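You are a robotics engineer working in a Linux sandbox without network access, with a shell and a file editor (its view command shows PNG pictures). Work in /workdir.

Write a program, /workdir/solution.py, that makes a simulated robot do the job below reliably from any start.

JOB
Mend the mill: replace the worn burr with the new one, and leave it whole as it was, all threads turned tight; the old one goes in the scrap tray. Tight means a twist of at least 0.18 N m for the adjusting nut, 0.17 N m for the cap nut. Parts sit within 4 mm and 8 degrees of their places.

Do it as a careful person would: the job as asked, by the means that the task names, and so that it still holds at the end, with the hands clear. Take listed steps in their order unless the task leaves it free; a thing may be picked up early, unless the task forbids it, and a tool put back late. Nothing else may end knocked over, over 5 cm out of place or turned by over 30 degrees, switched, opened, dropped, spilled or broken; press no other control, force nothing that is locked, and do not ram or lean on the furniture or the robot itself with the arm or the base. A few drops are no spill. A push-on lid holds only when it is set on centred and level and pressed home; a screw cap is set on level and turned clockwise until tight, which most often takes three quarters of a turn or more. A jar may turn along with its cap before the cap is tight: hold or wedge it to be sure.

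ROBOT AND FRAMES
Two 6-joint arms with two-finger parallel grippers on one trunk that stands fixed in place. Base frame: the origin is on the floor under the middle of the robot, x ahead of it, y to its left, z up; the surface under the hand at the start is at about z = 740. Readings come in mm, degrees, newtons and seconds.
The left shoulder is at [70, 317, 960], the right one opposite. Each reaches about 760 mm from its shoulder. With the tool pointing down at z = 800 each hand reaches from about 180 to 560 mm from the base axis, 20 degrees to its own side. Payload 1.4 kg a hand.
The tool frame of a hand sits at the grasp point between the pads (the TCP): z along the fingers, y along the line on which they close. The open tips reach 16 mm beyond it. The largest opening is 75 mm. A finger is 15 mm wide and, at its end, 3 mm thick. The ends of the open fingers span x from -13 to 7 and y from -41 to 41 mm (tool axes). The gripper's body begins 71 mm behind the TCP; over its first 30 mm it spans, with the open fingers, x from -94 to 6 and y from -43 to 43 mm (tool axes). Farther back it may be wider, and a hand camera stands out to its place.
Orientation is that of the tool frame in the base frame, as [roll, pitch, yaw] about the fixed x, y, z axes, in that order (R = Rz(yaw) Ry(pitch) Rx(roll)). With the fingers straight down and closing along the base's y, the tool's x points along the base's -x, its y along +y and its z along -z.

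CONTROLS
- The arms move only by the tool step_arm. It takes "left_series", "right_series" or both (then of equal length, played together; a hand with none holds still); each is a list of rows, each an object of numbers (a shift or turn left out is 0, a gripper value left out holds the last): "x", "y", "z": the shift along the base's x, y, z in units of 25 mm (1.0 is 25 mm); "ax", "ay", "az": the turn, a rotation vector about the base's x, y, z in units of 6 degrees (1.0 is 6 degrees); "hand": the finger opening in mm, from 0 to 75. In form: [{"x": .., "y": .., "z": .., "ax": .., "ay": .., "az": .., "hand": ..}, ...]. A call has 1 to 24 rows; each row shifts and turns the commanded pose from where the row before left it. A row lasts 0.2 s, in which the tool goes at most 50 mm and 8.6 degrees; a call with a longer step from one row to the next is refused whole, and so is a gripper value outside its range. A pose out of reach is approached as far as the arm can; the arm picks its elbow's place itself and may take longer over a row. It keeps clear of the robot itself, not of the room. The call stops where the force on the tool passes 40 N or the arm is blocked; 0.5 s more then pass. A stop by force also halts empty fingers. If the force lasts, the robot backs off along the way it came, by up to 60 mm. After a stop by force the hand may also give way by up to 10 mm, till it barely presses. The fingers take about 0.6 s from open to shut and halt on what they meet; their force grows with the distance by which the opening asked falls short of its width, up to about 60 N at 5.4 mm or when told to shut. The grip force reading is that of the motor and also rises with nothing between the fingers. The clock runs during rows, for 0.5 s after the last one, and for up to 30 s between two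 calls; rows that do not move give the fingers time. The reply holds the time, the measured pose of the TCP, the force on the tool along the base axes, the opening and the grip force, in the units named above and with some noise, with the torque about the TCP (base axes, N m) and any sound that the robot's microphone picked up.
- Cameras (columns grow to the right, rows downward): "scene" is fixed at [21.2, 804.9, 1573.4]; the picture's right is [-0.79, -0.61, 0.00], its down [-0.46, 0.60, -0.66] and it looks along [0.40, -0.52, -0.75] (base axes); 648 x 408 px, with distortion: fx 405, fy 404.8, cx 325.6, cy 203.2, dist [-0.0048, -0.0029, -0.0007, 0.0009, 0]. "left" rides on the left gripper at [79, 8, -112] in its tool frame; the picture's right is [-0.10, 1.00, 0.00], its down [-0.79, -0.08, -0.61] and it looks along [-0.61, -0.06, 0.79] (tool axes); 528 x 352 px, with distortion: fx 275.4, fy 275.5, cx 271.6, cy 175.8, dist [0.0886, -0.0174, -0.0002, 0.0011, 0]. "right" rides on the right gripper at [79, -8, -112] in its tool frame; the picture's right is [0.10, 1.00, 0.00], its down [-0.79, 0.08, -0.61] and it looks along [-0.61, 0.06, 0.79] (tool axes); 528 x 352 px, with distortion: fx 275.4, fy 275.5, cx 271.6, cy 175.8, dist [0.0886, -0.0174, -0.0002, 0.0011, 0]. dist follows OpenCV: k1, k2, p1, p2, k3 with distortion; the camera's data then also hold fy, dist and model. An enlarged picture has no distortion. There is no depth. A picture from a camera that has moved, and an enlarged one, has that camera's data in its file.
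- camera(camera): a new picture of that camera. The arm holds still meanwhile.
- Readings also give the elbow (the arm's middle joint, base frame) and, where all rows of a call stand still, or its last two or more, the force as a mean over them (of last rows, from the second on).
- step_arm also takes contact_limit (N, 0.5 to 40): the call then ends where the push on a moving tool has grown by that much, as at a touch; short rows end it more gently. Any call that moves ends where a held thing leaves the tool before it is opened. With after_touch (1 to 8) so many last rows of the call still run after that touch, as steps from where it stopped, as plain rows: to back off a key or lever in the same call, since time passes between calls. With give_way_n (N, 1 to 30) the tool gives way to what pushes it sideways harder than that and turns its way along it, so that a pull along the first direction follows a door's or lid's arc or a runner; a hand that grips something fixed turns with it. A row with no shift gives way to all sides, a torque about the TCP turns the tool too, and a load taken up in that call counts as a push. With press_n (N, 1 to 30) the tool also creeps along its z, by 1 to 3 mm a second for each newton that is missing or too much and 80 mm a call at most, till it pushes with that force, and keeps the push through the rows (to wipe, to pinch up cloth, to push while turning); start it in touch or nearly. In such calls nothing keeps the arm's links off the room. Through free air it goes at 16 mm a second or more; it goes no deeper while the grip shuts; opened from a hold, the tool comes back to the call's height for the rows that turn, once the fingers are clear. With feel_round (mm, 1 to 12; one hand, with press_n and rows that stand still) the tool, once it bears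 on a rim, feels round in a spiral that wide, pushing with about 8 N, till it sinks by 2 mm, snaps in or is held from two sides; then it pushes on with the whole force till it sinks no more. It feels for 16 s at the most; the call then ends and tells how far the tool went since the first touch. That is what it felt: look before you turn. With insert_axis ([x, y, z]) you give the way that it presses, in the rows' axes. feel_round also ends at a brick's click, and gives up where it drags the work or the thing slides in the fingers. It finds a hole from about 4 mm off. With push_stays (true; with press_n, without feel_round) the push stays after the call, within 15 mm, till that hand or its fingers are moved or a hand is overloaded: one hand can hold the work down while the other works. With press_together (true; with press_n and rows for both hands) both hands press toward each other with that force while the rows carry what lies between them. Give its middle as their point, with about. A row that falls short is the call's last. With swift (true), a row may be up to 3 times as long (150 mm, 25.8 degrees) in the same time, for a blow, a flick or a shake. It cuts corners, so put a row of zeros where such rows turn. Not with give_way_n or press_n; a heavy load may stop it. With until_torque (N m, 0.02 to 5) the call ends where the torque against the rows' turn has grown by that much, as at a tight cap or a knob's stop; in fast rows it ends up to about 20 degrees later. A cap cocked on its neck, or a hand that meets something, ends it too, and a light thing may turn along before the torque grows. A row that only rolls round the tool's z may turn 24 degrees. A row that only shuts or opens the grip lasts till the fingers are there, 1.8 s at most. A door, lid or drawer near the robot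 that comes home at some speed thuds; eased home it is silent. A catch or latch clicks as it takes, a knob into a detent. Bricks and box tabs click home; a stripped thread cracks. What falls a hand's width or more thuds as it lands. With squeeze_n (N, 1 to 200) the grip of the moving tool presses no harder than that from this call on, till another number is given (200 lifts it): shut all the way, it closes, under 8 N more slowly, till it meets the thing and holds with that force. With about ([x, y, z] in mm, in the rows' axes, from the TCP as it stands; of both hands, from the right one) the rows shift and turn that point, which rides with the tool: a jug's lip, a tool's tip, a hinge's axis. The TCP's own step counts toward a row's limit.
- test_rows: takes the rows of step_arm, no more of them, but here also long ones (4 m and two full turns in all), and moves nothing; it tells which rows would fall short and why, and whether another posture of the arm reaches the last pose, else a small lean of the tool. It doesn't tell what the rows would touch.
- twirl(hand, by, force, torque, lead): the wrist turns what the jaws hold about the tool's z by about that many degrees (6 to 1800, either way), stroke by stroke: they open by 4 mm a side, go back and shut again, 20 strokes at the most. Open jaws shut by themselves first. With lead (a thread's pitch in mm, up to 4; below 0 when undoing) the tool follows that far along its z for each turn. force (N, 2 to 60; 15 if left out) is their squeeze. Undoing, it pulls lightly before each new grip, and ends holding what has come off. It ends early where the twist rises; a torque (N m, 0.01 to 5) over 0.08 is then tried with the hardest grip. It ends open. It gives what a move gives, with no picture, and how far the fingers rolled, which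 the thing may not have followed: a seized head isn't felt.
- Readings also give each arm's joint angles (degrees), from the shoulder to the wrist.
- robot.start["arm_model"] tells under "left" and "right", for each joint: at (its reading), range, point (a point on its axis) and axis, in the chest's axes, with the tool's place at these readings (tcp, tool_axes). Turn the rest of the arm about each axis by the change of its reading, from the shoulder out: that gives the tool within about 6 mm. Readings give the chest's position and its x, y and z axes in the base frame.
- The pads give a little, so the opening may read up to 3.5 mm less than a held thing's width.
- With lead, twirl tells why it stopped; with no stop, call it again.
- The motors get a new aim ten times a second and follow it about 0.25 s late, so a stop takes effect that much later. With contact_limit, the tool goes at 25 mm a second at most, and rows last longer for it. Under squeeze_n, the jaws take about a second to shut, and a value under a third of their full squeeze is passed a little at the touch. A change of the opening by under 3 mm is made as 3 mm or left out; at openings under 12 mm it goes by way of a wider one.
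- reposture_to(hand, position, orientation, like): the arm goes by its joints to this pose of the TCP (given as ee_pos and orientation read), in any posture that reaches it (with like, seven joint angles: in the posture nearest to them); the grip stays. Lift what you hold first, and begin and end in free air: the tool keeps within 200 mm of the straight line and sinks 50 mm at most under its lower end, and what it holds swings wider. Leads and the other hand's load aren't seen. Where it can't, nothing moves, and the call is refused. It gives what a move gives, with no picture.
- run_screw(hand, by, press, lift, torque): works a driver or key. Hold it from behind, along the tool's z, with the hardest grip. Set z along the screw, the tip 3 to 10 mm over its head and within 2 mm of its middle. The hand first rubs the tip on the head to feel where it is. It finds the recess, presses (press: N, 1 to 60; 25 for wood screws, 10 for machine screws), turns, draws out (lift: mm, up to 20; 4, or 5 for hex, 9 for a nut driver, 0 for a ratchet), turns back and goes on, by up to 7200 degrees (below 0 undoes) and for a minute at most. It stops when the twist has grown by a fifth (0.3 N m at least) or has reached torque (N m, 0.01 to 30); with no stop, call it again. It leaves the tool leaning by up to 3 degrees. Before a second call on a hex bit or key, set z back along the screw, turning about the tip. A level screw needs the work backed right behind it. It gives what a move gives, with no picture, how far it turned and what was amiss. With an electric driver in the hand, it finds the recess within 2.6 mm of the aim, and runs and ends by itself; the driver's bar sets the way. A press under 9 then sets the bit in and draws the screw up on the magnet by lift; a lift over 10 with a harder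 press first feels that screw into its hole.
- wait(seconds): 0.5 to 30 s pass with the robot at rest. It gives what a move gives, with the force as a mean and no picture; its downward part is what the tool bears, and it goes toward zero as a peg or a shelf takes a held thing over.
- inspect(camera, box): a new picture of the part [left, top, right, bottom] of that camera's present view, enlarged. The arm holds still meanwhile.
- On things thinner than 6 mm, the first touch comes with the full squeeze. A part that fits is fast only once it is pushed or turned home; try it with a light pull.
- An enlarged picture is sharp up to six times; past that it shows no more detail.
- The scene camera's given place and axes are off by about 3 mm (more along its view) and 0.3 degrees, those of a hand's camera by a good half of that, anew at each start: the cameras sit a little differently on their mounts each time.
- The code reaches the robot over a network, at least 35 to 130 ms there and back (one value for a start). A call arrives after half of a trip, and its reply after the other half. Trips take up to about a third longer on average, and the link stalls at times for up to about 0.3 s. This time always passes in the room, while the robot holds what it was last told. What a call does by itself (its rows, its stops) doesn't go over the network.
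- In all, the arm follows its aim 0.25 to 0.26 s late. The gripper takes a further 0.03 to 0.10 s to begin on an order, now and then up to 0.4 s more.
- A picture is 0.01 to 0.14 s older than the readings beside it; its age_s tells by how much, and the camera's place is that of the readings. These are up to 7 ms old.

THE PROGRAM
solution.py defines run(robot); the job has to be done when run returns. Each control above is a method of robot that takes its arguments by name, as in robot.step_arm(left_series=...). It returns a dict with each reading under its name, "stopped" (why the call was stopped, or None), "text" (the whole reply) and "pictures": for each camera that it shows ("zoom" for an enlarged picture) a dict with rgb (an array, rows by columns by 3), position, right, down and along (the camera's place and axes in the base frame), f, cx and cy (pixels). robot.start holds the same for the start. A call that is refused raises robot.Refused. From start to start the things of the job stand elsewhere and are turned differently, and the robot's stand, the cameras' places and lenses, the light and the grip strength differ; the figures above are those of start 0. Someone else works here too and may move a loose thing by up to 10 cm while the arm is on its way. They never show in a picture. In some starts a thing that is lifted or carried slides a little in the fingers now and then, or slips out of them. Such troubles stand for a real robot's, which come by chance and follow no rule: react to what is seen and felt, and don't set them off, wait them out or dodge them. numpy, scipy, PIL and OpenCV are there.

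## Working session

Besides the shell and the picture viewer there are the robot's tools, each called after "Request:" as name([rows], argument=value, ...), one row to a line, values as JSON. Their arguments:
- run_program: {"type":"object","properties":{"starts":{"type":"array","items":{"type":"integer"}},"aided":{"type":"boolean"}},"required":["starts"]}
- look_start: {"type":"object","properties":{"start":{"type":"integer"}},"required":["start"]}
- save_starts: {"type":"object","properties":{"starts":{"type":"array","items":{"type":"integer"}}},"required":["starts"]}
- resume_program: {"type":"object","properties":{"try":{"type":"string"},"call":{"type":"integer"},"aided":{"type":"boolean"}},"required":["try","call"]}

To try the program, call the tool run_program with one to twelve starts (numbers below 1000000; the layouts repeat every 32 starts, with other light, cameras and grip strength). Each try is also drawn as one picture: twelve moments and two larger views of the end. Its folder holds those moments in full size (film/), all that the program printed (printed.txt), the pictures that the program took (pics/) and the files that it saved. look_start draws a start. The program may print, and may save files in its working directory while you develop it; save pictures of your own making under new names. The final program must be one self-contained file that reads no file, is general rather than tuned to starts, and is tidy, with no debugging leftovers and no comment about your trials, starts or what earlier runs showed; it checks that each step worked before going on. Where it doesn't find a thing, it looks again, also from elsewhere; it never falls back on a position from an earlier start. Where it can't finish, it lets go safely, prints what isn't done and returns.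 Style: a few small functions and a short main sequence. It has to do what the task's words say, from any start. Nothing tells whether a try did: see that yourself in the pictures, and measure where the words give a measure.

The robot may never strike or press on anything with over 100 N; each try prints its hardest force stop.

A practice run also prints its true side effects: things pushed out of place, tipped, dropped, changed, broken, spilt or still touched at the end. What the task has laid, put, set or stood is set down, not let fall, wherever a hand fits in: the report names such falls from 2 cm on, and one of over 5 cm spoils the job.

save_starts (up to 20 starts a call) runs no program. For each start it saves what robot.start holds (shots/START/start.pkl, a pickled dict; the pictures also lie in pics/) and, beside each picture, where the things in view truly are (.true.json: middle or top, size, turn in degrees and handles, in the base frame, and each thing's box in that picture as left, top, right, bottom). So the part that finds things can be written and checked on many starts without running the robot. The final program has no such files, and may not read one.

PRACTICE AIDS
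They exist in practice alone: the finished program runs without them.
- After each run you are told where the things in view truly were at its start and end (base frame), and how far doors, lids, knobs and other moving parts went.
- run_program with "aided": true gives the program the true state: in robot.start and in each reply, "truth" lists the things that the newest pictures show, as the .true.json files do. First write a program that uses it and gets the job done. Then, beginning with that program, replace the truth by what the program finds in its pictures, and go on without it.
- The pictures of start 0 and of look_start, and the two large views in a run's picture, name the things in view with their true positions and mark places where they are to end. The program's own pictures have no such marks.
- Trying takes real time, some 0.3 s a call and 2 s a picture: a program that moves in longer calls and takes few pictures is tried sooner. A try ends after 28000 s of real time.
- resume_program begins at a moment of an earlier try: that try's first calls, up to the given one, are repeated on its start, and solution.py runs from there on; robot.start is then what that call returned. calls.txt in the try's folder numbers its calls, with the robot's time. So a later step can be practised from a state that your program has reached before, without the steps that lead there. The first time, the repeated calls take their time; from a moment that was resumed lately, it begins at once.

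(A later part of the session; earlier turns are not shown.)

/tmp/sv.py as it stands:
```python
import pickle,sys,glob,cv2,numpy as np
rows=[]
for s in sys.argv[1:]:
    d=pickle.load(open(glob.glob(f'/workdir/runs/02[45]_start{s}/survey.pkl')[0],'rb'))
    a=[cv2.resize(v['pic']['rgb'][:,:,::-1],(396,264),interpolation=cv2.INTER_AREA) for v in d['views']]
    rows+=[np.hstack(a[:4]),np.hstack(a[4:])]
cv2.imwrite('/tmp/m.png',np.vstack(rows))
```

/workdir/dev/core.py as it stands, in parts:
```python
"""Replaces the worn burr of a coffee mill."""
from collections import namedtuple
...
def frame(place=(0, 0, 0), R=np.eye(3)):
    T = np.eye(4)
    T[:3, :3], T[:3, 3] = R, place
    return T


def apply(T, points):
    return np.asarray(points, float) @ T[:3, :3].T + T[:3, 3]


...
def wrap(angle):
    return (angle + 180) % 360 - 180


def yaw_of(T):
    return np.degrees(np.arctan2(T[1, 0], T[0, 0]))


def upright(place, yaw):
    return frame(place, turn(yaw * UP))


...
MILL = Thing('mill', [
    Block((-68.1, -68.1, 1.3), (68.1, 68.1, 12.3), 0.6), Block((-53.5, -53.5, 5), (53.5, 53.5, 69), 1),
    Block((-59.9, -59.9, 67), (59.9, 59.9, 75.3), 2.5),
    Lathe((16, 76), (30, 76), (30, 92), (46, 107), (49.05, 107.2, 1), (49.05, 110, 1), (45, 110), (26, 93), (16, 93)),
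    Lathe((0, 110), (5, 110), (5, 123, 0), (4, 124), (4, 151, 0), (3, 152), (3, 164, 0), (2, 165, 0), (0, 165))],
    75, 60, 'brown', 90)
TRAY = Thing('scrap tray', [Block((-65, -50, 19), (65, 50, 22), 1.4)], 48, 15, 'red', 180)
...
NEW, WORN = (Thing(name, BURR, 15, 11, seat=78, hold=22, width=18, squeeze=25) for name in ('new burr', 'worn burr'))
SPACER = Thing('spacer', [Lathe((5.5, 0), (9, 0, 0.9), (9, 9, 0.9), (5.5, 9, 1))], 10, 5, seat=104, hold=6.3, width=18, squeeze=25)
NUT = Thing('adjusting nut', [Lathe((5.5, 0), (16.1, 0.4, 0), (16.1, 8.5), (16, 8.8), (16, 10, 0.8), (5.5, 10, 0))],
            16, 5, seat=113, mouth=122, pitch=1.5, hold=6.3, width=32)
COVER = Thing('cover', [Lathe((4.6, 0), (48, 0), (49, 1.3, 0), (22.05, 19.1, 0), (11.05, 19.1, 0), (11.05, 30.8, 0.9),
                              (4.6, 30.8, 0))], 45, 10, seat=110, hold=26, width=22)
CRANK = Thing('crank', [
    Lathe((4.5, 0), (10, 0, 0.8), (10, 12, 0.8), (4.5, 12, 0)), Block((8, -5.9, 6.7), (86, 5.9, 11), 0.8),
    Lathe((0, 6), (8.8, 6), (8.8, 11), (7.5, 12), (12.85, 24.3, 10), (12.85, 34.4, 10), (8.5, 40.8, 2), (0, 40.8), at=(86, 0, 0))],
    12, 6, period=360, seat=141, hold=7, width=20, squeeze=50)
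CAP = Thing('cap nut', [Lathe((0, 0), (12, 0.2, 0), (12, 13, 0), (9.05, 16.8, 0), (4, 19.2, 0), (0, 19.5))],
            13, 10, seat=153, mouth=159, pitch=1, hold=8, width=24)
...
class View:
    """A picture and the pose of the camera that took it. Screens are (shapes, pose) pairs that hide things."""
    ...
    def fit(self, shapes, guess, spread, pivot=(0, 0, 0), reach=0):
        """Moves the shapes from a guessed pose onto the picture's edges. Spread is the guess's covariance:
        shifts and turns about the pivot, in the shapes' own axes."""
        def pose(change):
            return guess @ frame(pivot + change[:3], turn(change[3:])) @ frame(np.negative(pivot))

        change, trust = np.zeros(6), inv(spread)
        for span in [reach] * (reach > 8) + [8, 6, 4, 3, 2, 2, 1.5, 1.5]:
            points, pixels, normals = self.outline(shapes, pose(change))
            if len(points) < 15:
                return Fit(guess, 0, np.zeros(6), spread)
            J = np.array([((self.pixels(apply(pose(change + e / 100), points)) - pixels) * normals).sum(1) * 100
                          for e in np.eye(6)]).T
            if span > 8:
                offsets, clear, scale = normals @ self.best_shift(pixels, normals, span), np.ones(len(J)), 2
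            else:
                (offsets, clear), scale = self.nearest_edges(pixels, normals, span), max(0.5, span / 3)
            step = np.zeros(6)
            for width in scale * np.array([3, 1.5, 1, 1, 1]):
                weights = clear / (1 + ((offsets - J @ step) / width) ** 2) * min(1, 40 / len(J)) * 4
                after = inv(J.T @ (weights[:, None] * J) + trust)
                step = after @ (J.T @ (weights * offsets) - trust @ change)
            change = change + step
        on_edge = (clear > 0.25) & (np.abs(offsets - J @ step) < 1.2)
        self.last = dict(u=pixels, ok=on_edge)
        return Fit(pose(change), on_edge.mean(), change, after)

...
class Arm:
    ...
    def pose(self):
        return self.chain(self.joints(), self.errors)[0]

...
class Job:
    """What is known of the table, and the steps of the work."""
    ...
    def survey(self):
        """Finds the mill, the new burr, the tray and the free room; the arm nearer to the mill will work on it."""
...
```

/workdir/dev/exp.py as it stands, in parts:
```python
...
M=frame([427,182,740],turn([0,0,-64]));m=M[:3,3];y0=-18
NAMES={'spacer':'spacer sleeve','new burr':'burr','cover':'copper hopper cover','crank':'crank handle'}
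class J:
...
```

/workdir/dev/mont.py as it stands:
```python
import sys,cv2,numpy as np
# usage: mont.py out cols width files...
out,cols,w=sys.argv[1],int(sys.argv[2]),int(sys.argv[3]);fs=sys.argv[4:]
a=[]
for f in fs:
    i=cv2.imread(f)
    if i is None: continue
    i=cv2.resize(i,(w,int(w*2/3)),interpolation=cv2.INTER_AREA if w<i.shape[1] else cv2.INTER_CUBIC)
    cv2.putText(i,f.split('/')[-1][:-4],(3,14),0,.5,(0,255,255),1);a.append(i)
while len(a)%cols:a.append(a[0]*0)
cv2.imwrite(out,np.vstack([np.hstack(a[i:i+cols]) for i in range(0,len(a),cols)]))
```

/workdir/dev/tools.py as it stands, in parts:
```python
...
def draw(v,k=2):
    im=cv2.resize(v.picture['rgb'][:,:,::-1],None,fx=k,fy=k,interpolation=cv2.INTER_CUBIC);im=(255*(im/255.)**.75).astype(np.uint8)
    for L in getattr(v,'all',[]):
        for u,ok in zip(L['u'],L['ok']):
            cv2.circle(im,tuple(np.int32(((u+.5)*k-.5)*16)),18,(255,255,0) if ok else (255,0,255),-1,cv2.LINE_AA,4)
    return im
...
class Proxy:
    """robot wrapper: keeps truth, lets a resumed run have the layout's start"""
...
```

```bash
cd /workdir; cat dev/tools.py dev/sv.py dev/lay.py; cat /tmp/t.py; cat solution.py
```

```text
import pickle,sys,os,time
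import numpy as np,cv2
np.set_printoptions(precision=2,suppress=True,linewidth=220)
def draw(v,k=2):
    im=cv2.resize(v.picture['rgb'][:,:,::-1],None,fx=k,fy=k,interpolation=cv2.INTER_CUBIC);im=(255*(im/255.)**.75).astype(np.uint8)
    for L in getattr(v,'all',[]):
        for u,ok in zip(L['u'],L['ok']):
            cv2.circle(im,tuple(np.int32(((u+.5)*k-.5)*16)),18,(255,255,0) if ok else (255,0,255),-1,cv2.LINE_AA,4)
    return im
def hook(S):
    """keep every fit's points on the view, for drawing"""
    old=S.View.fit
    def fit(self,*a,**k):
        self.last=None;f=old(self,*a,**k)
        if self.last: self.all=getattr(self,'all',[])+[self.last]
        return f
    S.View.fit=fit
def save(v,name): cv2.imwrite(name+'.png',draw(v))
class Proxy:
    """robot wrapper: keeps truth, lets a resumed run have the layout's start"""
    def __init__(s,robot,shot=None):
        s.robot=robot;s.start=robot.start;s.truth={};s.n=0;s.last=None
        if shot is not None: s.start=pickle.load(open(f'/workdir/shots/{shot}/start.pkl','rb'))
    def __getattr__(s,name):
        if name=='Refused': return s.robot.Refused
        def f(**k):
            r=getattr(s.robot,name)(**k);s.n+=1;s.last=r
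            for t in r.get('truth') or []: s.truth[t['name']]=t
            if r.get('stopped'): print('   STOP',r['stopped'][:110])
            ex=[l for l in r['text'].split('\n') if any(w in l.lower() for w in('sound','heard','click','thud','crack'))]
            if ex: print('   SOUND',ex)
            return r
        return f
    def tr(s,n):
        t=s.truth.get(n);return t and (t['centre'],t['yaw'],t['tilt'],t['foot_top_z'])
def show(A,n=''):
    print(n,'#%d'%A.robot.n,A.pose()[:3,3],'F',A['contact_force'],A['wrist_torque'],'w',A['gripper_width'],A['finger_force'])
def sheet(V,out='/tmp/m.png',cols=3,w=640):
    a=[cv2.resize(draw(v),(w,w*2//3),interpolation=cv2.INTER_AREA) for v in V]
    while len(a)%cols:a.append(a[0]*0)
    cv2.imwrite(out,np.vstack([np.hstack(a[i:i+cols]) for i in range(0,len(a),cols)]))
def boot(robot,core,side='left',shot=14,M=None,errors=None):
    robot=Proxy(robot,shot);A=core.Arm(robot,side);A.find_mount(A.wide);A.call('wait',seconds=.5)
    A.errors[:]=[-1.65,-0.05,0.76,0.35,-4.06,0.54,0,0,0,0,0,0,2.78,4.25,0.47,-0.31,-1.7,-1.2];A.spread[:6,:6]*=.01;A.spread[12:,12:]*=.1
    return robot,A
import sys;sys.path.insert(0,'/workdir/dev')
import core;from core import *;from tools import *;import lay,glob
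hook(core)
FILES={int(f.split('start')[1].split('/')[0]):f for f in glob.glob('/workdir/runs/02[45]_start*/survey.pkl')}
class R:
    def __init__(s,d): s.start=d['start']
    def camera(s,camera): return {'pictures':{camera:s.pic}}
    def test_rows(s,**k): return {}
    def inspect(s,camera,box):
        p=s.pic;k=528/(box[2]-box[0]);z={n:p[n] for n in('position','right','down','along')}
        z.update(f=p['f']*k,cx=(p['cx']-box[0])*k,cy=(p['cy']-box[1])*k)
        u,v=np.meshgrid(np.arange(528),np.arange(352));V=View(p)
        P=apply(V.pose,np.stack([(u-z['cx'])/z['f'],(v-z['cy'])/z['f'],u*0+1],-1)*100)
        z['rgb']=sample(p['rgb'],V.pixels(P));return {'pictures':{'zoom':z}}
def survey(n,log=False):
    d=pickle.load(open(FILES[n],'rb'));r=R(d);j=Job(r);T=d['truth'];miss=[NEW,TRAY]
    for A in j.arms:
        A.find_mount(A.wide);j.arm=A
        for b in(-20,-50,12,45):
            v=[v for v in d['views'] if v['side']==A.side and v['b']==b][0];A.note(v['reading']);r.pic=v['pic']
            miss=j.scan(miss)
            if log: print(A.side,b,A.calibrated,[m.name for m in miss])
    return j,T
import sys;sys.path.insert(0,'/workdir/dev')
import json,glob,pickle,numpy as np
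def truth(s):
    t={}
    for f in glob.glob(f'/workdir/shots/{s}/pics/*.true.json'):
        for x in json.load(open(f))['things']: t[x['name']]=x
    return t
def start(s): return pickle.load(open(f'/workdir/shots/{s}/start.pkl','rb'))
class Fake:
    def __init__(s,n): s.start=start(n)
if __name__=='__main__':
  for s in range(32):
    t=truth(s);m=t.get('coffee mill')
    o=f'{s:2d} '
    if m:
        c=np.array(m['centre'][:2]);o+=f"mill {c} yaw {m['yaw']:5.0f}"
        for sg in(1,-1):
            d=c-[60,300*sg];h=np.degrees(np.arctan2(d[1],d[0]));o+=f" | r {np.hypot(*d):.0f} h {h:4.0f} rel {(m['yaw']-h+180)%360-180:5.0f}"
    for n in('burr','scrap tray','leaflet'):
        x=t.get(n);o+=f"  {n[:4]} {x and (x['centre'][:2],x['yaw'])}"
    o+=str([ (k,v['centre'][:2]) for k,v in t.items() if k not in('coffee mill','burr','scrap tray','leaflet','scrap','grounds drawer','copper hopper cover','crank handle','cap nut')])
    print(o.replace('.0',''))
import sys;sys.path.insert(0,'/workdir/dev')
from sv import *
old=View.recognise;Q=[]
def rec(s,shapes,*a):
    f=old(s,shapes,*a);Q.append('%s%d'%({1:'b' if shapes is BURR else 't'}.get(len(shapes),'m'),f.quality*100));return f
View.recognise=rec
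oc=Arm.calibrate
def cal(s,*a,**k):
    r=oc(s,*a,**k);Q.append('C' if r else 'c');return r
Arm.calibrate=cal
for n in sorted(FILES)[int(sys.argv[1])::2]:
    Q.clear();t=time.time();j,T=survey(n);o=''
    if MILL in j.loose:
        M=j.loose[MILL];tm=T['coffee mill'];dy=(yaw_of(M)-tm['yaw']+45)%90-45;G=upright([*tm['centre'][:2],740],-dy)@frame(-M[:3,3])
        o+=f"mill {M[:2,3]-tm['centre'][:2]} {dy:.1f}"
        for th,nm in((NEW,'burr'),(TRAY,'scrap')):
            t_=T[nm];o+=f" {nm} {apply(G,j.loose[th][:3,3])-[*(t_.get('centre') or t_['top'])[:2],740] if th in j.loose else None}"
        pickle.dump((j.loose.get(MILL),j.bare,[(A.errors,A.calibrated) for A in j.arms],G),open(f'/tmp/job{n}.pkl','wb'))
    print(n,o,' '.join(Q),'%.0fs'%(time.time()-t),flush=True)
import sys;sys.path.insert(0,'/workdir/dev')
from core import *;from tools import *
def post(A,b): return pinch(A.points[0]*[1,1,0]+turn(A.sign*b*UP)@[260,0,1000],A.sign*b,6)
def run(robot):
    robot=Proxy(robot);out=[]
    arms=[Arm(robot,s) for s in('left','right')]
    for A in arms:
        A.find_mount(A.wide);A.note(robot.last or robot.start)
        A.go(raised(A.pose(),60));A.go(post(A,45),speed=45)
    for A in arms:
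        A.note(robot.last)
        for b in(45,12,-20,-50):
            A.go(post(A,b),speed=45);r=A.reading;v=A.look()
            out.append(dict(side=A.side,b=b,pic=v.picture,reading={k:x for k,x in r.items() if k!='pictures'}))
        A.go(post(A,45),speed=45)
    A=arms[0];A.note(robot.last);F=[]
    for d in np.r_[np.eye(3),-np.eye(3)][[0,3,1,4,2,5]]:
        A.play([np.r_[d*5,0,0,0]]*5+[np.zeros(6)]*3);F.append(np.r_[A['contact_force'],A['wrist_torque']])
    for d in(1,-1):
        A.play([np.r_[0,0,0,0,0,d*5]]*4+[np.zeros(6)]*3);F.append(np.r_[A['contact_force'],A['wrist_torque']])
    F=np.array(F);print('friction',F[0,0]-F[1,0],F[2,1]-F[3,1],F[4,2]-F[5,2],F[6,5]-F[7,5],F[6,5]+F[7,5])
    pickle.dump(dict(start=robot.start,views=out,truth=robot.truth),open('survey.pkl','wb'))
```

```bash
cd /workdir; sed -n 700,765p dev/core.py; python3 dev/lay.py
```

```text
            raise Setback(f'the {part.name} is not where it should be')
        self.note(part, fit.pose, self.stack if on_mill else self.loose)
        return norm((fit.pose - pose)[:3, 3])

    def check_grip(self, part):
        """Sees how a part sits in the fingers now; tells whether that was clear."""
        self.feel_grip(part)
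        pose = self.pose(part)
        view = self.look(apply(pose, 0.7 * part.hold), part.radius + 14, part)
        yaw = 4 if part.period else 0.01
        firm = view.recognise(part.shapes, [pose], give(1.5, 1.5, yaw), part.hold, 2)
        slid = view.recognise(part.shapes, [pose @ upright(part.hold, 0) @ frame(R=turn([0, tilt, 0])) @ frame(-part.hold)
                                            for tilt in (0, -12, 12)], give((4, 1, 4), 8, yaw), part.hold, 7)
        fit = slid if slid.quality > firm.quality + 0.1 else firm
        if fit.quality > 0.55:
            self.note(part, fit.pose, self.held)
        return fit.quality > 0.55

    def feel_grip(self, part):
        if not -4.5 < self.arm['gripper_width'] - part.width < 2:
            raise Setback(f'the {part.name} is not in the fingers')

    # ------------------------------------------------------------ planning

    def on_mill(self, pose):
        return norm((pose - self.loose[MILL])[:2, 3]) < 30

    def lift(self, pose):
        """How far a part has to rise from this pose before it may move sideways."""
        return TABLE + TIP + 15 - pose[2, 3] if self.on_mill(pose) else 40

    def obstacles(self, *things):
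        return cKDTree(np.vstack([apply(self.pose(other), other.solid) for other in self.others(*things)]))

    def allows(self, arm, part, pose, grasp, obstacles):
        """Whether the arm can take or leave the part at this pose, touching nothing else."""
        low, near = pose @ grasp, raised(upright(pose[:3, 3], yaw_of(pose)) @ grasp, self.lift(pose))
        if self.on_mill(pose):
            ends = (-SPAN, SPAN) if part.pitch else (0,)
            return grasp[2, 2] < -0.8 and all(arm.reaches(turned(hand, by, pose[:3, 3])) for hand in (near, low) for by in ends)
        if not (arm.reaches(low) and arm.reaches(near)):
            return False
        high = arm.above(near)
        balls = np.array([apply(hand, HAND[:, :3]) for hand in [low, *between(low, near, 2), *between(near, high, 8)]])
        if (obstacles.query(balls)[0] < HAND[:, 3] + 3).any():
            return False
        if balls[..., 0].min() < 240:
            self.use(arm)
            return arm.spares_robot([high, near, low])
        return True

    def stance(self, arm, part, pose, grasp, yaw=None, exact=False):
        """The pose turned so that the arm can work there: facing it, or with the part as near that yaw as may be."""
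        facing = arm.bearing(pose[:3, 3]) - yaw_of(grasp) - 180
        yaw = facing if yaw is None else yaw
        yaws = sorted(facing + np.arange(-80, 81, 10), key=lambda other: abs(wrap(other - yaw)))
        obstacles = self.obstacles(part)
        poses = (turned(pose, other - yaw_of(pose), pose[:3, 3]) for other in [yaw] + yaws * (not exact))
        return next((pose for pose in poses if self.allows(arm, part, pose, grasp, obstacles)), None)

    def free_places(self, arm, part, grasp, taker):
        """Poses on the bare table where the arm can leave the part for the taker, the handiest first."""
        room = 4 * cv2.distanceTransform(cv2.medianBlur(np.uint8(self.bare), 5), cv2.DIST_L2, 5)
        places, obstacles = GRID[::4, ::4][room[::4, ::4] > 55], self.obstacles(part)
        cost = np.maximum(*(np.abs(one.distance(places) - 360) for one in (arm, taker))) \
            + 0.2 * norm(places - self.loose[MILL][:3, 3], axis=1)
 0 mill [532. 335.] yaw  -116 | r 473 h    4 rel  -120 | r 791 h   53 rel  -169  burr ([497, 75], -159)  scra ([540, -60], -90)  leaf None[]
 1 mill [492. 304.] yaw   -60 | r 432 h    1 rel   -61 | r 743 h   54 rel  -114  burr ([580, 158], -161)  scra ([497, -36], 100)  leaf None[]
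 2 mill [497. 345.] yaw   -89 | r 439 h    6 rel   -95 | r 779 h   56 rel  -145  burr ([398, 133], -102)  scra None  leaf None[]
 3 mill [463.  99.] yaw   -86 | r 450 h  -27 rel   -59 | r 567 h   45 rel  -131  burr ([651, 38], 40)  scra ([590, -110], -90)  leaf ([837, 285], -88)[]
 4 mill [496. 192.] yaw   -80 | r 449 h  -14 rel   -66 | r 657 h   48 rel  -128  burr ([515, 19], -91)  scra ([491, -97], -30)  leaf None[]
 5 mill [515. 297.] yaw  -160 | r 455 h   -0 rel  -160 | r 751 h   53 rel   147  burr ([571, 128], -144)  scra ([452, -3], -132)  leaf None[]
 6 mill [413.  55.] yaw  -107 | r 430 h  -35 rel   -72 | r 501 h   45 rel  -152  burr None  scra ([528, -135], -81)  leaf None[]
 7 mill [369.  86.] yaw   -86 | r 376 h  -35 rel   -51 | r 494 h   51 rel  -137  burr ([519, 156], 35)  scra ([489, -146], -90)  leaf ([723, 64], -104)[]
 8 mill [418.  47.] yaw   -84 | r 438 h  -35 rel   -49 | r 499 h   44 rel  -128  burr ([455, -77], -49)  scra ([490, -210], -90)  leaf ([716, 95], -100)[]
 9 mill [340. -66.] yaw  -114 | r 461 h  -53 rel   -61 | r 365 h   40 rel  -154  burr ([454, -131], 11)  scra ([233, -389], -135)  leaf ([667, -253], -127)[]
10 mill [363. 167.] yaw   -71 | r 331 h  -24 rel   -47 | r 557 h   57 rel  -128  burr ([486, 218], 178)  scra ([361, 1], 2)  leaf ([684, 150], -92)[]
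11 mill [410. 240.] yaw   -81 | r 355 h  -10 rel   -71 | r 644 h   57 rel  -138  burr ([259, -79], -16)  scra ([447, -19], -20)  leaf ([657, 169], -88)[]
12 mill [487. 140.] yaw  -169 | r 456 h  -21 rel  -148 | r 613 h   46 rel   145  burr ([620, 86], -86)  scra ([590, -110], -90)  leaf ([838, 229], -77)[]
13 mill [490. 133.] yaw   -91 | r 461 h  -21 rel   -70 | r 610 h   45 rel  -136  burr ([324, -46], -56)  scra ([490, -260], -90)  leaf ([695, -87], -89)[]
14 mill [427. 182.] yaw   -64 | r 386 h  -18 rel   -46 | r 606 h   53 rel  -117  burr ([417, 31], -149)  scra ([524, -142], 93)  leaf ([731, -34], -83)[]
15 mill [349. 124.] yaw   -91 | r 338 h  -31 rel   -60 | r 513 h   56 rel  -147  burr ([525, -97], 147)  scra ([272, -134], 83)  leaf ([703, 73], -88)[]
16 mill [399. 109.] yaw  -148 | r 389 h  -29 rel  -119 | r 531 h   50 rel   162  burr ([221, 36], -25)  scra ([440, -110], -90)  leaf ([694, 295], -96)[]
17 mill [532. 166.] yaw  -106 | r 491 h  -16 rel   -90 | r 663 h   45 rel  -151  burr ([448, -80], 49)  scra ([614, -93], 169)  leaf None[]
18 mill [359. 217.] yaw  -105 | r 310 h  -16 rel   -89 | r 597 h   60 rel  -165  burr ([524, 118], 64)  scra ([494, 3], 72)  leaf ([687, 137], -91)[]
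19 mill [464. 142.] yaw   -62 | r 434 h  -21 rel   -41 | r 599 h   48 rel  -110  burr ([314, 214], 62)  scra ([382, -78], 178)  leaf ([693, 108], -88)[]
20 mill [394. -79.] yaw  -136 | r 505 h  -49 rel   -87 | r 400 h   33 rel  -169  burr ([467, -195], -112)  scra ([262, -303], -63)  leaf ([644, -315], -126)[]
21 mill [420. 212.] yaw   -98 | r 371 h  -14 rel   -84 | r 626 h   55 rel  -153  burr ([489, 54], -160)  scra ([460, -170], -95)  leaf ([693, 112], -80)[]
22 mill [451.  75.] yaw   -52 | r 451 h  -30 rel   -22 | r 542 h   44 rel   -96  burr ([594, -1], -152)  scra ([494, -174], 165)  leaf None[]
23 mill [469. 211.] yaw  -173 | r 419 h  -12 rel  -161 | r 655 h   51 rel   136  burr ([561, 58], 17)  scra ([540, -110], -90)  leaf ([788, 105], -79)[]
24 mill [388.  48.] yaw   -76 | r 414 h  -38 rel   -38 | r 478 h   47 rel  -123  burr ([549, 52], -146)  scra ([460, -141], 94)  leaf None[]
25 mill [477. 211.] yaw   -62 | r 426 h  -12 rel   -50 | r 660 h   51 rel  -113  burr ([521, -64], 53)  scra ([490, -210], -90)  leaf ([780, 110], -88)[]
26 mill [442. 185.] yaw  -140 | r 399 h  -17 rel  -123 | r 617 h   52 rel   168  burr ([307, 191], 143)  scra ([440, -60], -90)  leaf ([696, 326], -102)[]
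27 mill [508. 143.] yaw  -139 | r 475 h  -19 rel  -120 | r 630 h   45 rel   176  burr ([654, 50], -84)  scra ([640, -160], -90)  leaf None[]
28 mill [405. 221.] yaw  -147 | r 354 h  -13 rel  -134 | r 625 h   56 rel   157  burr ([455, 91], -59)  scra ([330, -41], -145)  leaf ([760, 204], -97)[]
29 mill [511. 136.] yaw   -40 | r 480 h  -20 rel   -20 | r 627 h   44 rel   -84  burr ([327, 125], 156)  scra ([490, -160], -90)  leaf ([785, 108], -88)[]
30 mill [462.  80.] yaw   -53 | r 458 h  -29 rel   -24 | r 553 h   43 rel   -96  burr ([393, -59], 60)  scra ([490, -160], -90)  leaf ([761, 136], -82)[]
31 mill [445. 261.] yaw  -131 | r 387 h   -6 rel  -125 | r 680 h   56 rel   173  burr ([312, 143], -61)  scra ([440, -110], -90)  leaf ([687, 210], -83)[]
```

```bash
cd /workdir; sed -i 's/for span in \[reach\] \* (reach > 8) + \[8, 6, 4, 3, 2, 2, 1.5, 1.5\]:/for span in ([reach] if reach > 8 else []) + [8, 6, 4, 3, 2, 2, 1.5, 1.5]:/' dev/core.py; export OMP_NUM_THREADS=1; (python3 /tmp/t.py 0 >/tmp/o0 2>&1 & python3 /tmp/t.py 1 >/tmp/o1 2>&1; wait); sort -n /tmp/o0 /tmp/o1
```

```text
0  m44 m25 m30 m52 m44 m44 m54 19s
1  m60 m20 m21 m55 m19 m17 m38 m40 m24 m41 m21 m19 m24 32s
2 mill [ 8.61 14.81] 0.8 burr None scrap [ 5.57 -1.87 -2.31] m65 m32 m41 m69 C C b54 b9 b13 b15 t89 C b10 b11 b16 m39 m45 m24 19s
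3  m62 m19 m46 m52 m27 m33 m36 m19 m58 35s
4  m50 m42 m22 m50 m18 m29 m36 m26 21s
5  m30 m19 m19 m47 m49 m18 m36 m19 40s
6 mill [  2.66 -12.88] -1.4 burr None scrap None m48 m53 m72 c m34 m29 m50 m15 m19 33s
7  m55 m21 m55 m21 m20 m59 m28 m48 m26 m59 m17 37s
8  m49 m19 m44 m19 m54 m38 m29 m49 m17 37s
9  m56 m63 m58 m21 m65 m8 m45 m29 m28 m20 17s
10 mill [-10.66  14.84] -1.9 burr None scrap [-3.56  6.98  5.6 ] m68 C C b31 b12 b15 b19 b8 b19 t79 C b10 b9 b6 b15 c b40 b11 b4 b18 c b9 b10 b12 b10 b20 m33 m25 m44 m18 24s
11  m66 m25 m31 m43 m16 m38 m51 18s
12  m56 m60 m52 m31 m20 m26 m43 13s
13  m66 m18 m39 m17 m55 m17 m46 m39 24s
15  m64 m54 m50 m29 m54 m37 m58 m26 m16 24s
16  m61 m56 m22 m52 m21 m42 m59 19s
17  m67 m20 m66 m64 m23 m13 m45 m17 22s
18  m34 m29 m39 m28 m34 m63 m26 m16 m38 17s
19  m57 m57 m61 m31 m30 m54 m29 15s
20 mill [-2.6  20.99] -0.6 burr None scrap None m35 m13 m56 m16 m21 m54 m31 m40 m17 m77 c m19 28s
22  m44 m14 m33 m19 m45 m16 m33 m51 m17 20s
24  m27 m41 m24 m29 m42 m58 m34 16s
26  m62 m61 m24 m64 m32 m21 m61 22s
27  m56 m45 m20 m63 m14 m47 m29 22s
```

View /workdir/start0/pics/000_scene.png

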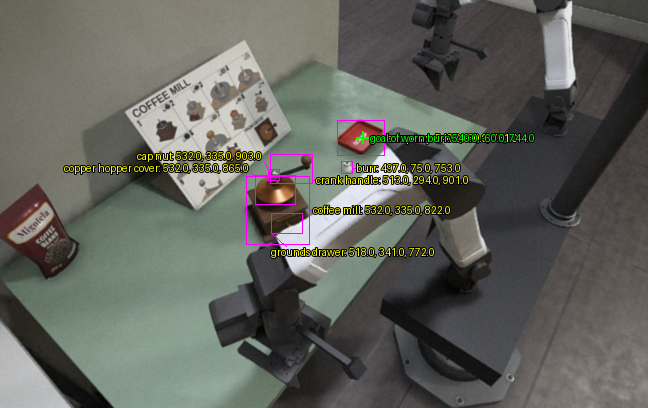

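```bash
cd /workdir; cat > dev/wrap.py <<'E'
"""dev wrapper: logs what core does"""
import sys,time,pickle,traceback;sys.path.insert(0,'/workdir/dev')
import core;from core import *;import tools;from tools import Proxy,draw
import numpy as np
hook=tools.hook;hook(core)
LOG=dict(robot=None,views=[],job=None)
NAMES={MILL:'coffee mill',NEW:'burr',WORN:'worn burr',SPACER:'spacer sleeve',NUT:'adjusting nut',COVER:'copper hopper cover',CRANK:'crank handle',CAP:'cap nut',TRAY:'scrap'}
def nm(shapes):
    if isinstance(shapes[0],Gripper): return 'grip'
    for t in NAMES:
        if shapes is t.shapes: return t.name.split()[-1] if t not in(CAP,) else 'cap'
    return 'mill'
DEPTH=[0]
def P(*a): print('#%d t%.0f'%(LOG['robot'].n,(LOG['robot'].last or {}).get('time',0)),' '*DEPTH[0],*a,flush=True)
ofit=View.fit;orec=View.recognise;INREC=[0]
def keep(v,name,f):
    k=len(LOG['views']);LOG['views'].append(1)
    v.all=v.all[-1:] if hasattr(v,'all') else []
    im=draw(v,1.5);cv2.putText(im,f"#{LOG['robot'].n} {name} q{f.quality:.2f}",(5,25),0,.8,(0,255,255),2)
    cv2.imwrite(f"v{LOG['robot'].n:04d}_{k:03d}_{name}.jpg",im)
    P('see',name,'q%.2f'%f.quality,f.change.round(1),'n',len(v.all[-1]['u']) if v.all else 0)
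def fit(s,shapes,*a,**k):
    f=ofit(s,shapes,*a,**k)
    if not INREC[0]: keep(s,nm(shapes)+'C',f)
    return f
def rec(s,shapes,*a,**k):
    INREC[0]+=1
    try: f=orec(s,shapes,*a,**k)
    finally: INREC[0]-=1
    keep(s,nm(shapes),f);return f
View.fit=fit;View.recognise=rec
def short(x):
    if isinstance(x,Thing): return x.name
    if isinstance(x,Arm): return x.side
    if isinstance(x,np.ndarray) and x.shape==(4,4): return f'{x[:3,3].round(1)}y{yaw_of(x):.0f}t{np.degrees(np.arccos(min(1,abs(x[2,2])))):.0f}'
    if isinstance(x,(tuple,list)): return '('+', '.join(map(short,x))+')'
    if isinstance(x,(float,np.floating)): return '%.2f'%x
    return str(x)
def trace(cls,name,state=False):
    old=getattr(cls,name)
    def f(s,*a,**k):
        if cls is Job: LOG['job']=s
        P(name,*map(short,a),*[f'{n}={short(v)}' for n,v in k.items()]);DEPTH[0]+=1
        try: r=old(s,*a,**k)
        finally: DEPTH[0]-=1
        A=s.arm if cls is Job else s
        if r is not None or state: P('=>',short(r),*([ 'F',A['contact_force'],A['wrist_torque'],'w',A['gripper_width']] if state else []))
        return r
    setattr(cls,name,f)
for n in 'survey survey_crank find get_bearings plan take draw_up let_go set_down put_on unscrew screw tighten swing_crank recover move'.split():
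    if hasattr(Job,n): trace(Job,n)
for n in 'slide twist close_on'.split(): trace(Job,n,True)
def go(robot,main=None):
    robot=LOG['robot']=Proxy(robot);t=time.time()
    try: (main or core.run)(robot)
    except Exception: traceback.print_exc(file=sys.stdout)
    P('END real %.0fs cpu %.0fs'%(time.time()-t,time.process_time()))
E
cat > solution.py <<'E'
import sys;sys.path.insert(0,'/workdir/dev')
from wrap import *
def main(robot):
    j=Job(robot);j.survey()
    T=robot.truth;M=j.loose[MILL];tm=T['coffee mill'];dy=(yaw_of(M)-tm['yaw']+45)%90-45;G=upright([*tm['centre'][:2],740],-dy)@frame(-M[:3,3])
    o=f"RES mill {M[:2,3]-tm['centre'][:2]} {dy:.1f} crank {wrap(yaw_of(G@j.pose(CRANK))-T['crank handle']['yaw']):.1f}"
    for th,nm in((NEW,'burr'),(TRAY,'scrap')):
        t_=T[nm];o+=f" {nm} {apply(G,j.loose[th][:3,3])-[*(t_.get('centre') or t_['top'])[:2],740]}"
    print(o)
def run(robot): go(robot,main)
E
```

```text
(no output)
```

Request:
run_program(starts=[14,0], aided=true)

```text
start 14: the program ran to its end; ended at 81 s after 67 calls; force stops 0; side effects: none; picture: runs/026_start14/film.png
truly, at the start (base frame, mm): coffee mill middle [427.0, 182.0, 822.0], turned -64.0 degrees; grounds drawer middle [412.0, 175.0, 772.0], turned -64.0 degrees; burr middle [417.0, 31.0, 753.0], turned -149.0 degrees; copper hopper cover middle [427.0, 182.0, 865.0], turned -64.0 degrees; crank handle middle [446.0, 142.0, 901.0], turned -64.0 degrees; cap nut middle [427.0, 182.0, 903.0], turned -64.0 degrees; scrap top [524.0, -142.0, 744.0], turned 93.0 degrees; scrap tray middle [524.0, -142.0, 751.0], turned 93.0 degrees; leaflet middle [731.0, -34.0, 873.0], turned -83.0 degrees
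truly, at the end (base frame, mm): coffee mill middle [427.0, 182.0, 822.0], turned -64.0 degrees; grounds drawer middle [412.0, 175.0, 772.0], turned -64.0 degrees; burr middle [417.0, 31.0, 753.0], turned -149.0 degrees; copper hopper cover middle [427.0, 182.0, 865.0], turned -64.0 degrees; crank handle middle [446.0, 142.0, 901.0], turned -64.0 degrees; cap nut middle [427.0, 182.0, 903.0], turned -64.0 degrees; scrap top [524.0, -142.0, 744.0], turned 93.0 degrees; scrap tray middle [524.0, -142.0, 751.0], turned 93.0 degrees
#0 t0  survey
#0 t0   see gripC q1.00 [ 1.1  1.6 -0.7  0.   0.  -0. ] n 125
#3 t4   see gripC q1.00 [ 2.5  1.2 -1.   0.1  0.  -0. ] n 127
#7 t11   get_bearings
#9 t0    see mill q0.60 [-0.  0.  0. -0. -0.  0.] n 454
#10 t0    see mill q0.23 [-0.   4.4  0.2  2.3  0.5 -6.2] n 500
#11 t18   get_bearings
#13 t0    see mill q0.65 [-0.  0.  0. -0. -0.  0.] n 406
#14 t0    see mill q0.27 [-1.2  1.2  0.5  0.   0.5 -1.7] n 486
#15 t25   get_bearings
#17 t0    see mill q0.42 [-0.1 -0.1  0.   0.  -0.1  0. ] n 484
#18 t0    see mill q0.25 [ 0.1  0.6  0.2 -0.  -0.2  1.2] n 304
#19 t30   get_bearings
#21 t0    see mill q0.29 [ 4.  -3.5 -3.5 -0.3  1.  -1.2] n 539
#25 t38   get_bearings
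#27 t0    see mill q0.79 [-0.1 -0.1  0.1  0.  -0.   0.1] n 487
#28 t0    see millC q0.54 [12.2 14.  14.5  1.2 -4.   0.2] n 476
#29 t43   get_bearings
#31 t0    see mill q0.61 [ 9.3  0.1 -9.9  0.2  1.3  0. ] n 182
#32 t47   get_bearings
#34 t0    see mill q0.25 [ 9.   3.5 -5.4  0.  -1.2 -0.5] n 485
#35 t51   get_bearings
#36 t0   find new burr
#39 t54    get_bearings
#43 t59    get_bearings
#45 t0     see mill q0.70 [-0. -0.  0.  0. -0. -0.] n 511
#46 t0     see millC q0.67 [-6.6 -2.2 22.   2.4 -3.9  1. ] n 518
#47 t0    see millC q0.68 [-0.1  0.   2.  -0.1 -0.1  0. ] n 478
#49 t0    see burr q0.75 [ 0.   0.   0.   0.2 -0.3 -0. ] n 151
#49 t0   find scrap tray
#53 t0    see millC q0.68 [ 0.2 -0.2  0.3 -0.  -0.  -0. ] n 475
#55 t0    see tray q1.00 [-1.2  4.5  6.3  1.5  0.1 -0. ] n 196
#58 t73   survey_crank
#62 t0    see millC q0.58 [ -9.2 -12.2  -0.4   2.3  -3.5  -1.9] n 511
#66 t0    see millC q0.75 [-10.4 -12.4   5.1   1.9  -3.4  -2.5] n 524
#67 t0    see crank q0.86 [-0.1  0.1  0.1 -0.5 -2.3 -2.7] n 66
RES mill [ 8.83 17.89] 0.7 crank -9.5 burr [ 1.41  2.78 -4.01] scrap [-2.68 -2.55  3.71]
#67 t0  END real 80s cpu 32s

start 0: the program ran to its end; ended at 97 s after 90 calls; force stops 0; side effects: none; picture: runs/026_start0/film.png
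truly, at the start (base frame, mm): coffee mill middle [532.0, 335.0, 822.0], turned -116.0 degrees; grounds drawer middle [518.0, 341.0, 772.0], turned -116.0 degrees; burr middle [497.0, 75.0, 753.0], turned -159.0 degrees; copper hopper cover middle [532.0, 335.0, 865.0], turned -116.0 degrees; crank handle middle [513.0, 294.0, 901.0], turned -116.0 degrees; cap nut middle [532.0, 335.0, 903.0], turned -116.0 degrees; scrap top [540.0, -60.0, 744.0], turned -90.0 degrees; scrap tray middle [540.0, -60.0, 751.0], turned -90.0 degrees
truly, at the end (base frame, mm): coffee mill middle [532.0, 335.0, 822.0], turned -116.0 degrees; grounds drawer middle [518.0, 341.0, 772.0], turned -116.0 degrees; burr middle [497.0, 75.0, 753.0], turned -159.0 degrees; copper hopper cover middle [532.0, 335.0, 865.0], turned -116.0 degrees; crank handle middle [513.0, 294.0, 901.0], turned -116.0 degrees; cap nut middle [532.0, 335.0, 903.0], turned -116.0 degrees; scrap top [540.0, -60.0, 744.0], turned -90.0 degrees; leaflet middle [829.0, 252.0, 873.0], turned -87.0 degrees; scrap tray middle [540.0, -60.0, 751.0], turned -90.0 degrees
#0 t0  survey
#0 t0   see gripC q1.00 [ 1.1 -0.3 -1.3  0.   0.  -0. ] n 125
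#3 t4   see gripC q1.00 [-2.  -1.   3.4  0.   0.  -0. ] n 123
#7 t10   get_bearings
#9 t0    see mill q0.66 [-0.  0. -0. -0. -0.  0.] n 458
#10 t14   get_bearings
#12 t0    see mill q0.47 [ 0.1  0.4  0.7 -1.   0.   0.1] n 332
#13 t18   get_bearings
#15 t0    see mill q0.42 [-0.9  3.4  3.1 -3.5 -0.5 -0.1] n 482
#16 t0    see mill q0.30 [ 0.2 -0.4 -0.2 -0.2  0.2 -0. ] n 517
#17 t25   get_bearings
#19 t0    see mill q0.90 [ 2.7 -4.6 -5.7  2.1  0.2  0.5] n 227
#20 t0    see millC q0.87 [-0.7  0.4 -0.3  0.6  0.2 -0.2] n 255
#21 t0   see millC q0.84 [-0. -0. -0. -0.  0. -0.] n 253
#23 t0   see burr q0.12 [ 1.7  1.2 -2.6  0.1  0.   0. ] n 142
#24 t0   see burr q0.18 [-0.4  0.   0.3  0.   0.  -0. ] n 107
#25 t0   see burr q0.06 [-1.9 -0.2 -0.  -0.  -0.  -0. ] n 93
#29 t32   get_bearings
#31 t0    see mill q0.67 [ 0.2 -0.  -0.2  0.   0.1 -0. ] n 449
#32 t36   get_bearings
#34 t0    see mill q0.27 [-19.4   1.4   7.4  -2.    2.    0.1] n 566
#35 t40   get_bearings
#37 t42   get_bearings
#38 t0   find new burr
#41 t44    get_bearings
#45 t49    get_bearings
#47 t0     see mill q0.69 [ 0.   0.  -0.  -0.   0.1 -0. ] n 520
#48 t0     see millC q0.48 [  5.8   4.5 -12.   -1.4   0.5   1.7] n 443
#51 t55    get_bearings
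#53 t0     see mill q0.25 [ 0.4  0.3 -0.8 -0.   0.5  0.1] n 526
#56 t60    get_bearings
#58 t0     see mill q0.35 [ 0.6  0.  -0.1 -0.1 -0.3  0. ] n 482
#59 t0     see mill q0.30 [-5.7 -0.6  2.1  1.  -0.8  0. ] n 368
#60 t0     see mill q0.30 [ 1.   0.2 -0.5 -0.1  0.1  0. ] n 492
#63 t71    get_bearings
#65 t0     see mill q0.25 [10.4 -6.9 -9.  -0.6 -0.  -1.2] n 496
#66 t0     see mill q0.28 [ 2.2 -5.1 -1.2 -1.7 -0.5  0.5] n 500
#69 t79    get_bearings
#77 t0    see millC q0.00 [0. 0. 0. 0. 0. 0.] n 0
#79 t0    see burr q0.77 [ 1.3 -0.5 -1.8 -0.3 -0.5 -0.2] n 154
#79 t0   find scrap tray
#83 t0    see millC q0.00 [0. 0. 0. 0. 0. 0.] n 0
#85 t0    see tray q0.93 [ 0.1  0.   0.1 -0.1 -0.1  0.1] n 232
#85 t0   survey_crank
#89 t0    see millC q0.72 [23.4 -8.2 -2.9  0.3 -0.5  0.2] n 518
#90 t0    see crank q0.97 [ 0.  -0.1  0.1  0.1  0.   0.1] n 112
RES mill [-17.68 -22.44] -4.6 crank -0.2 burr [41.97  8.7  -5.93] scrap [20.3  22.69 15.96]
#90 t0  END real 97s cpu 38s
```

```bash
cd /workdir; sed -i "s|^def P(\*a): print(\(.*\),flush=True)|LOGF=open('log.txt','a')\ndef P(*a): print(\1,flush=True,file=LOGF)|" dev/wrap.py; grep -n "def P" dev/wrap.py; cd runs/026_start14; ls *.jpg | head -30; python3 ../../dev/mont.py /tmp/m.png 3 660 v0009* v0013* v0017* v0027* v0028* v0062*
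```

```text
15:def P(*a): print('#%d t%.0f'%(LOG['robot'].n,(LOG['robot'].last or {}).get('time',0)),' '*DEPTH[0],*a,flush=True,file=LOGF)
v0000_000_gripC.jpg
v0003_001_gripC.jpg
v0009_002_mill.jpg
v0010_003_mill.jpg
v0013_004_mill.jpg
v0014_005_mill.jpg
v0017_006_mill.jpg
v0018_007_mill.jpg
v0021_008_mill.jpg
v0027_009_mill.jpg
v0028_010_millC.jpg
v0031_011_mill.jpg
v0034_012_mill.jpg
v0045_013_mill.jpg
v0046_014_millC.jpg
v0047_015_millC.jpg
v0049_016_burr.jpg
v0053_017_millC.jpg
v0055_018_tray.jpg
v0062_019_millC.jpg
v0066_020_millC.jpg
v0067_021_crank.jpg
```

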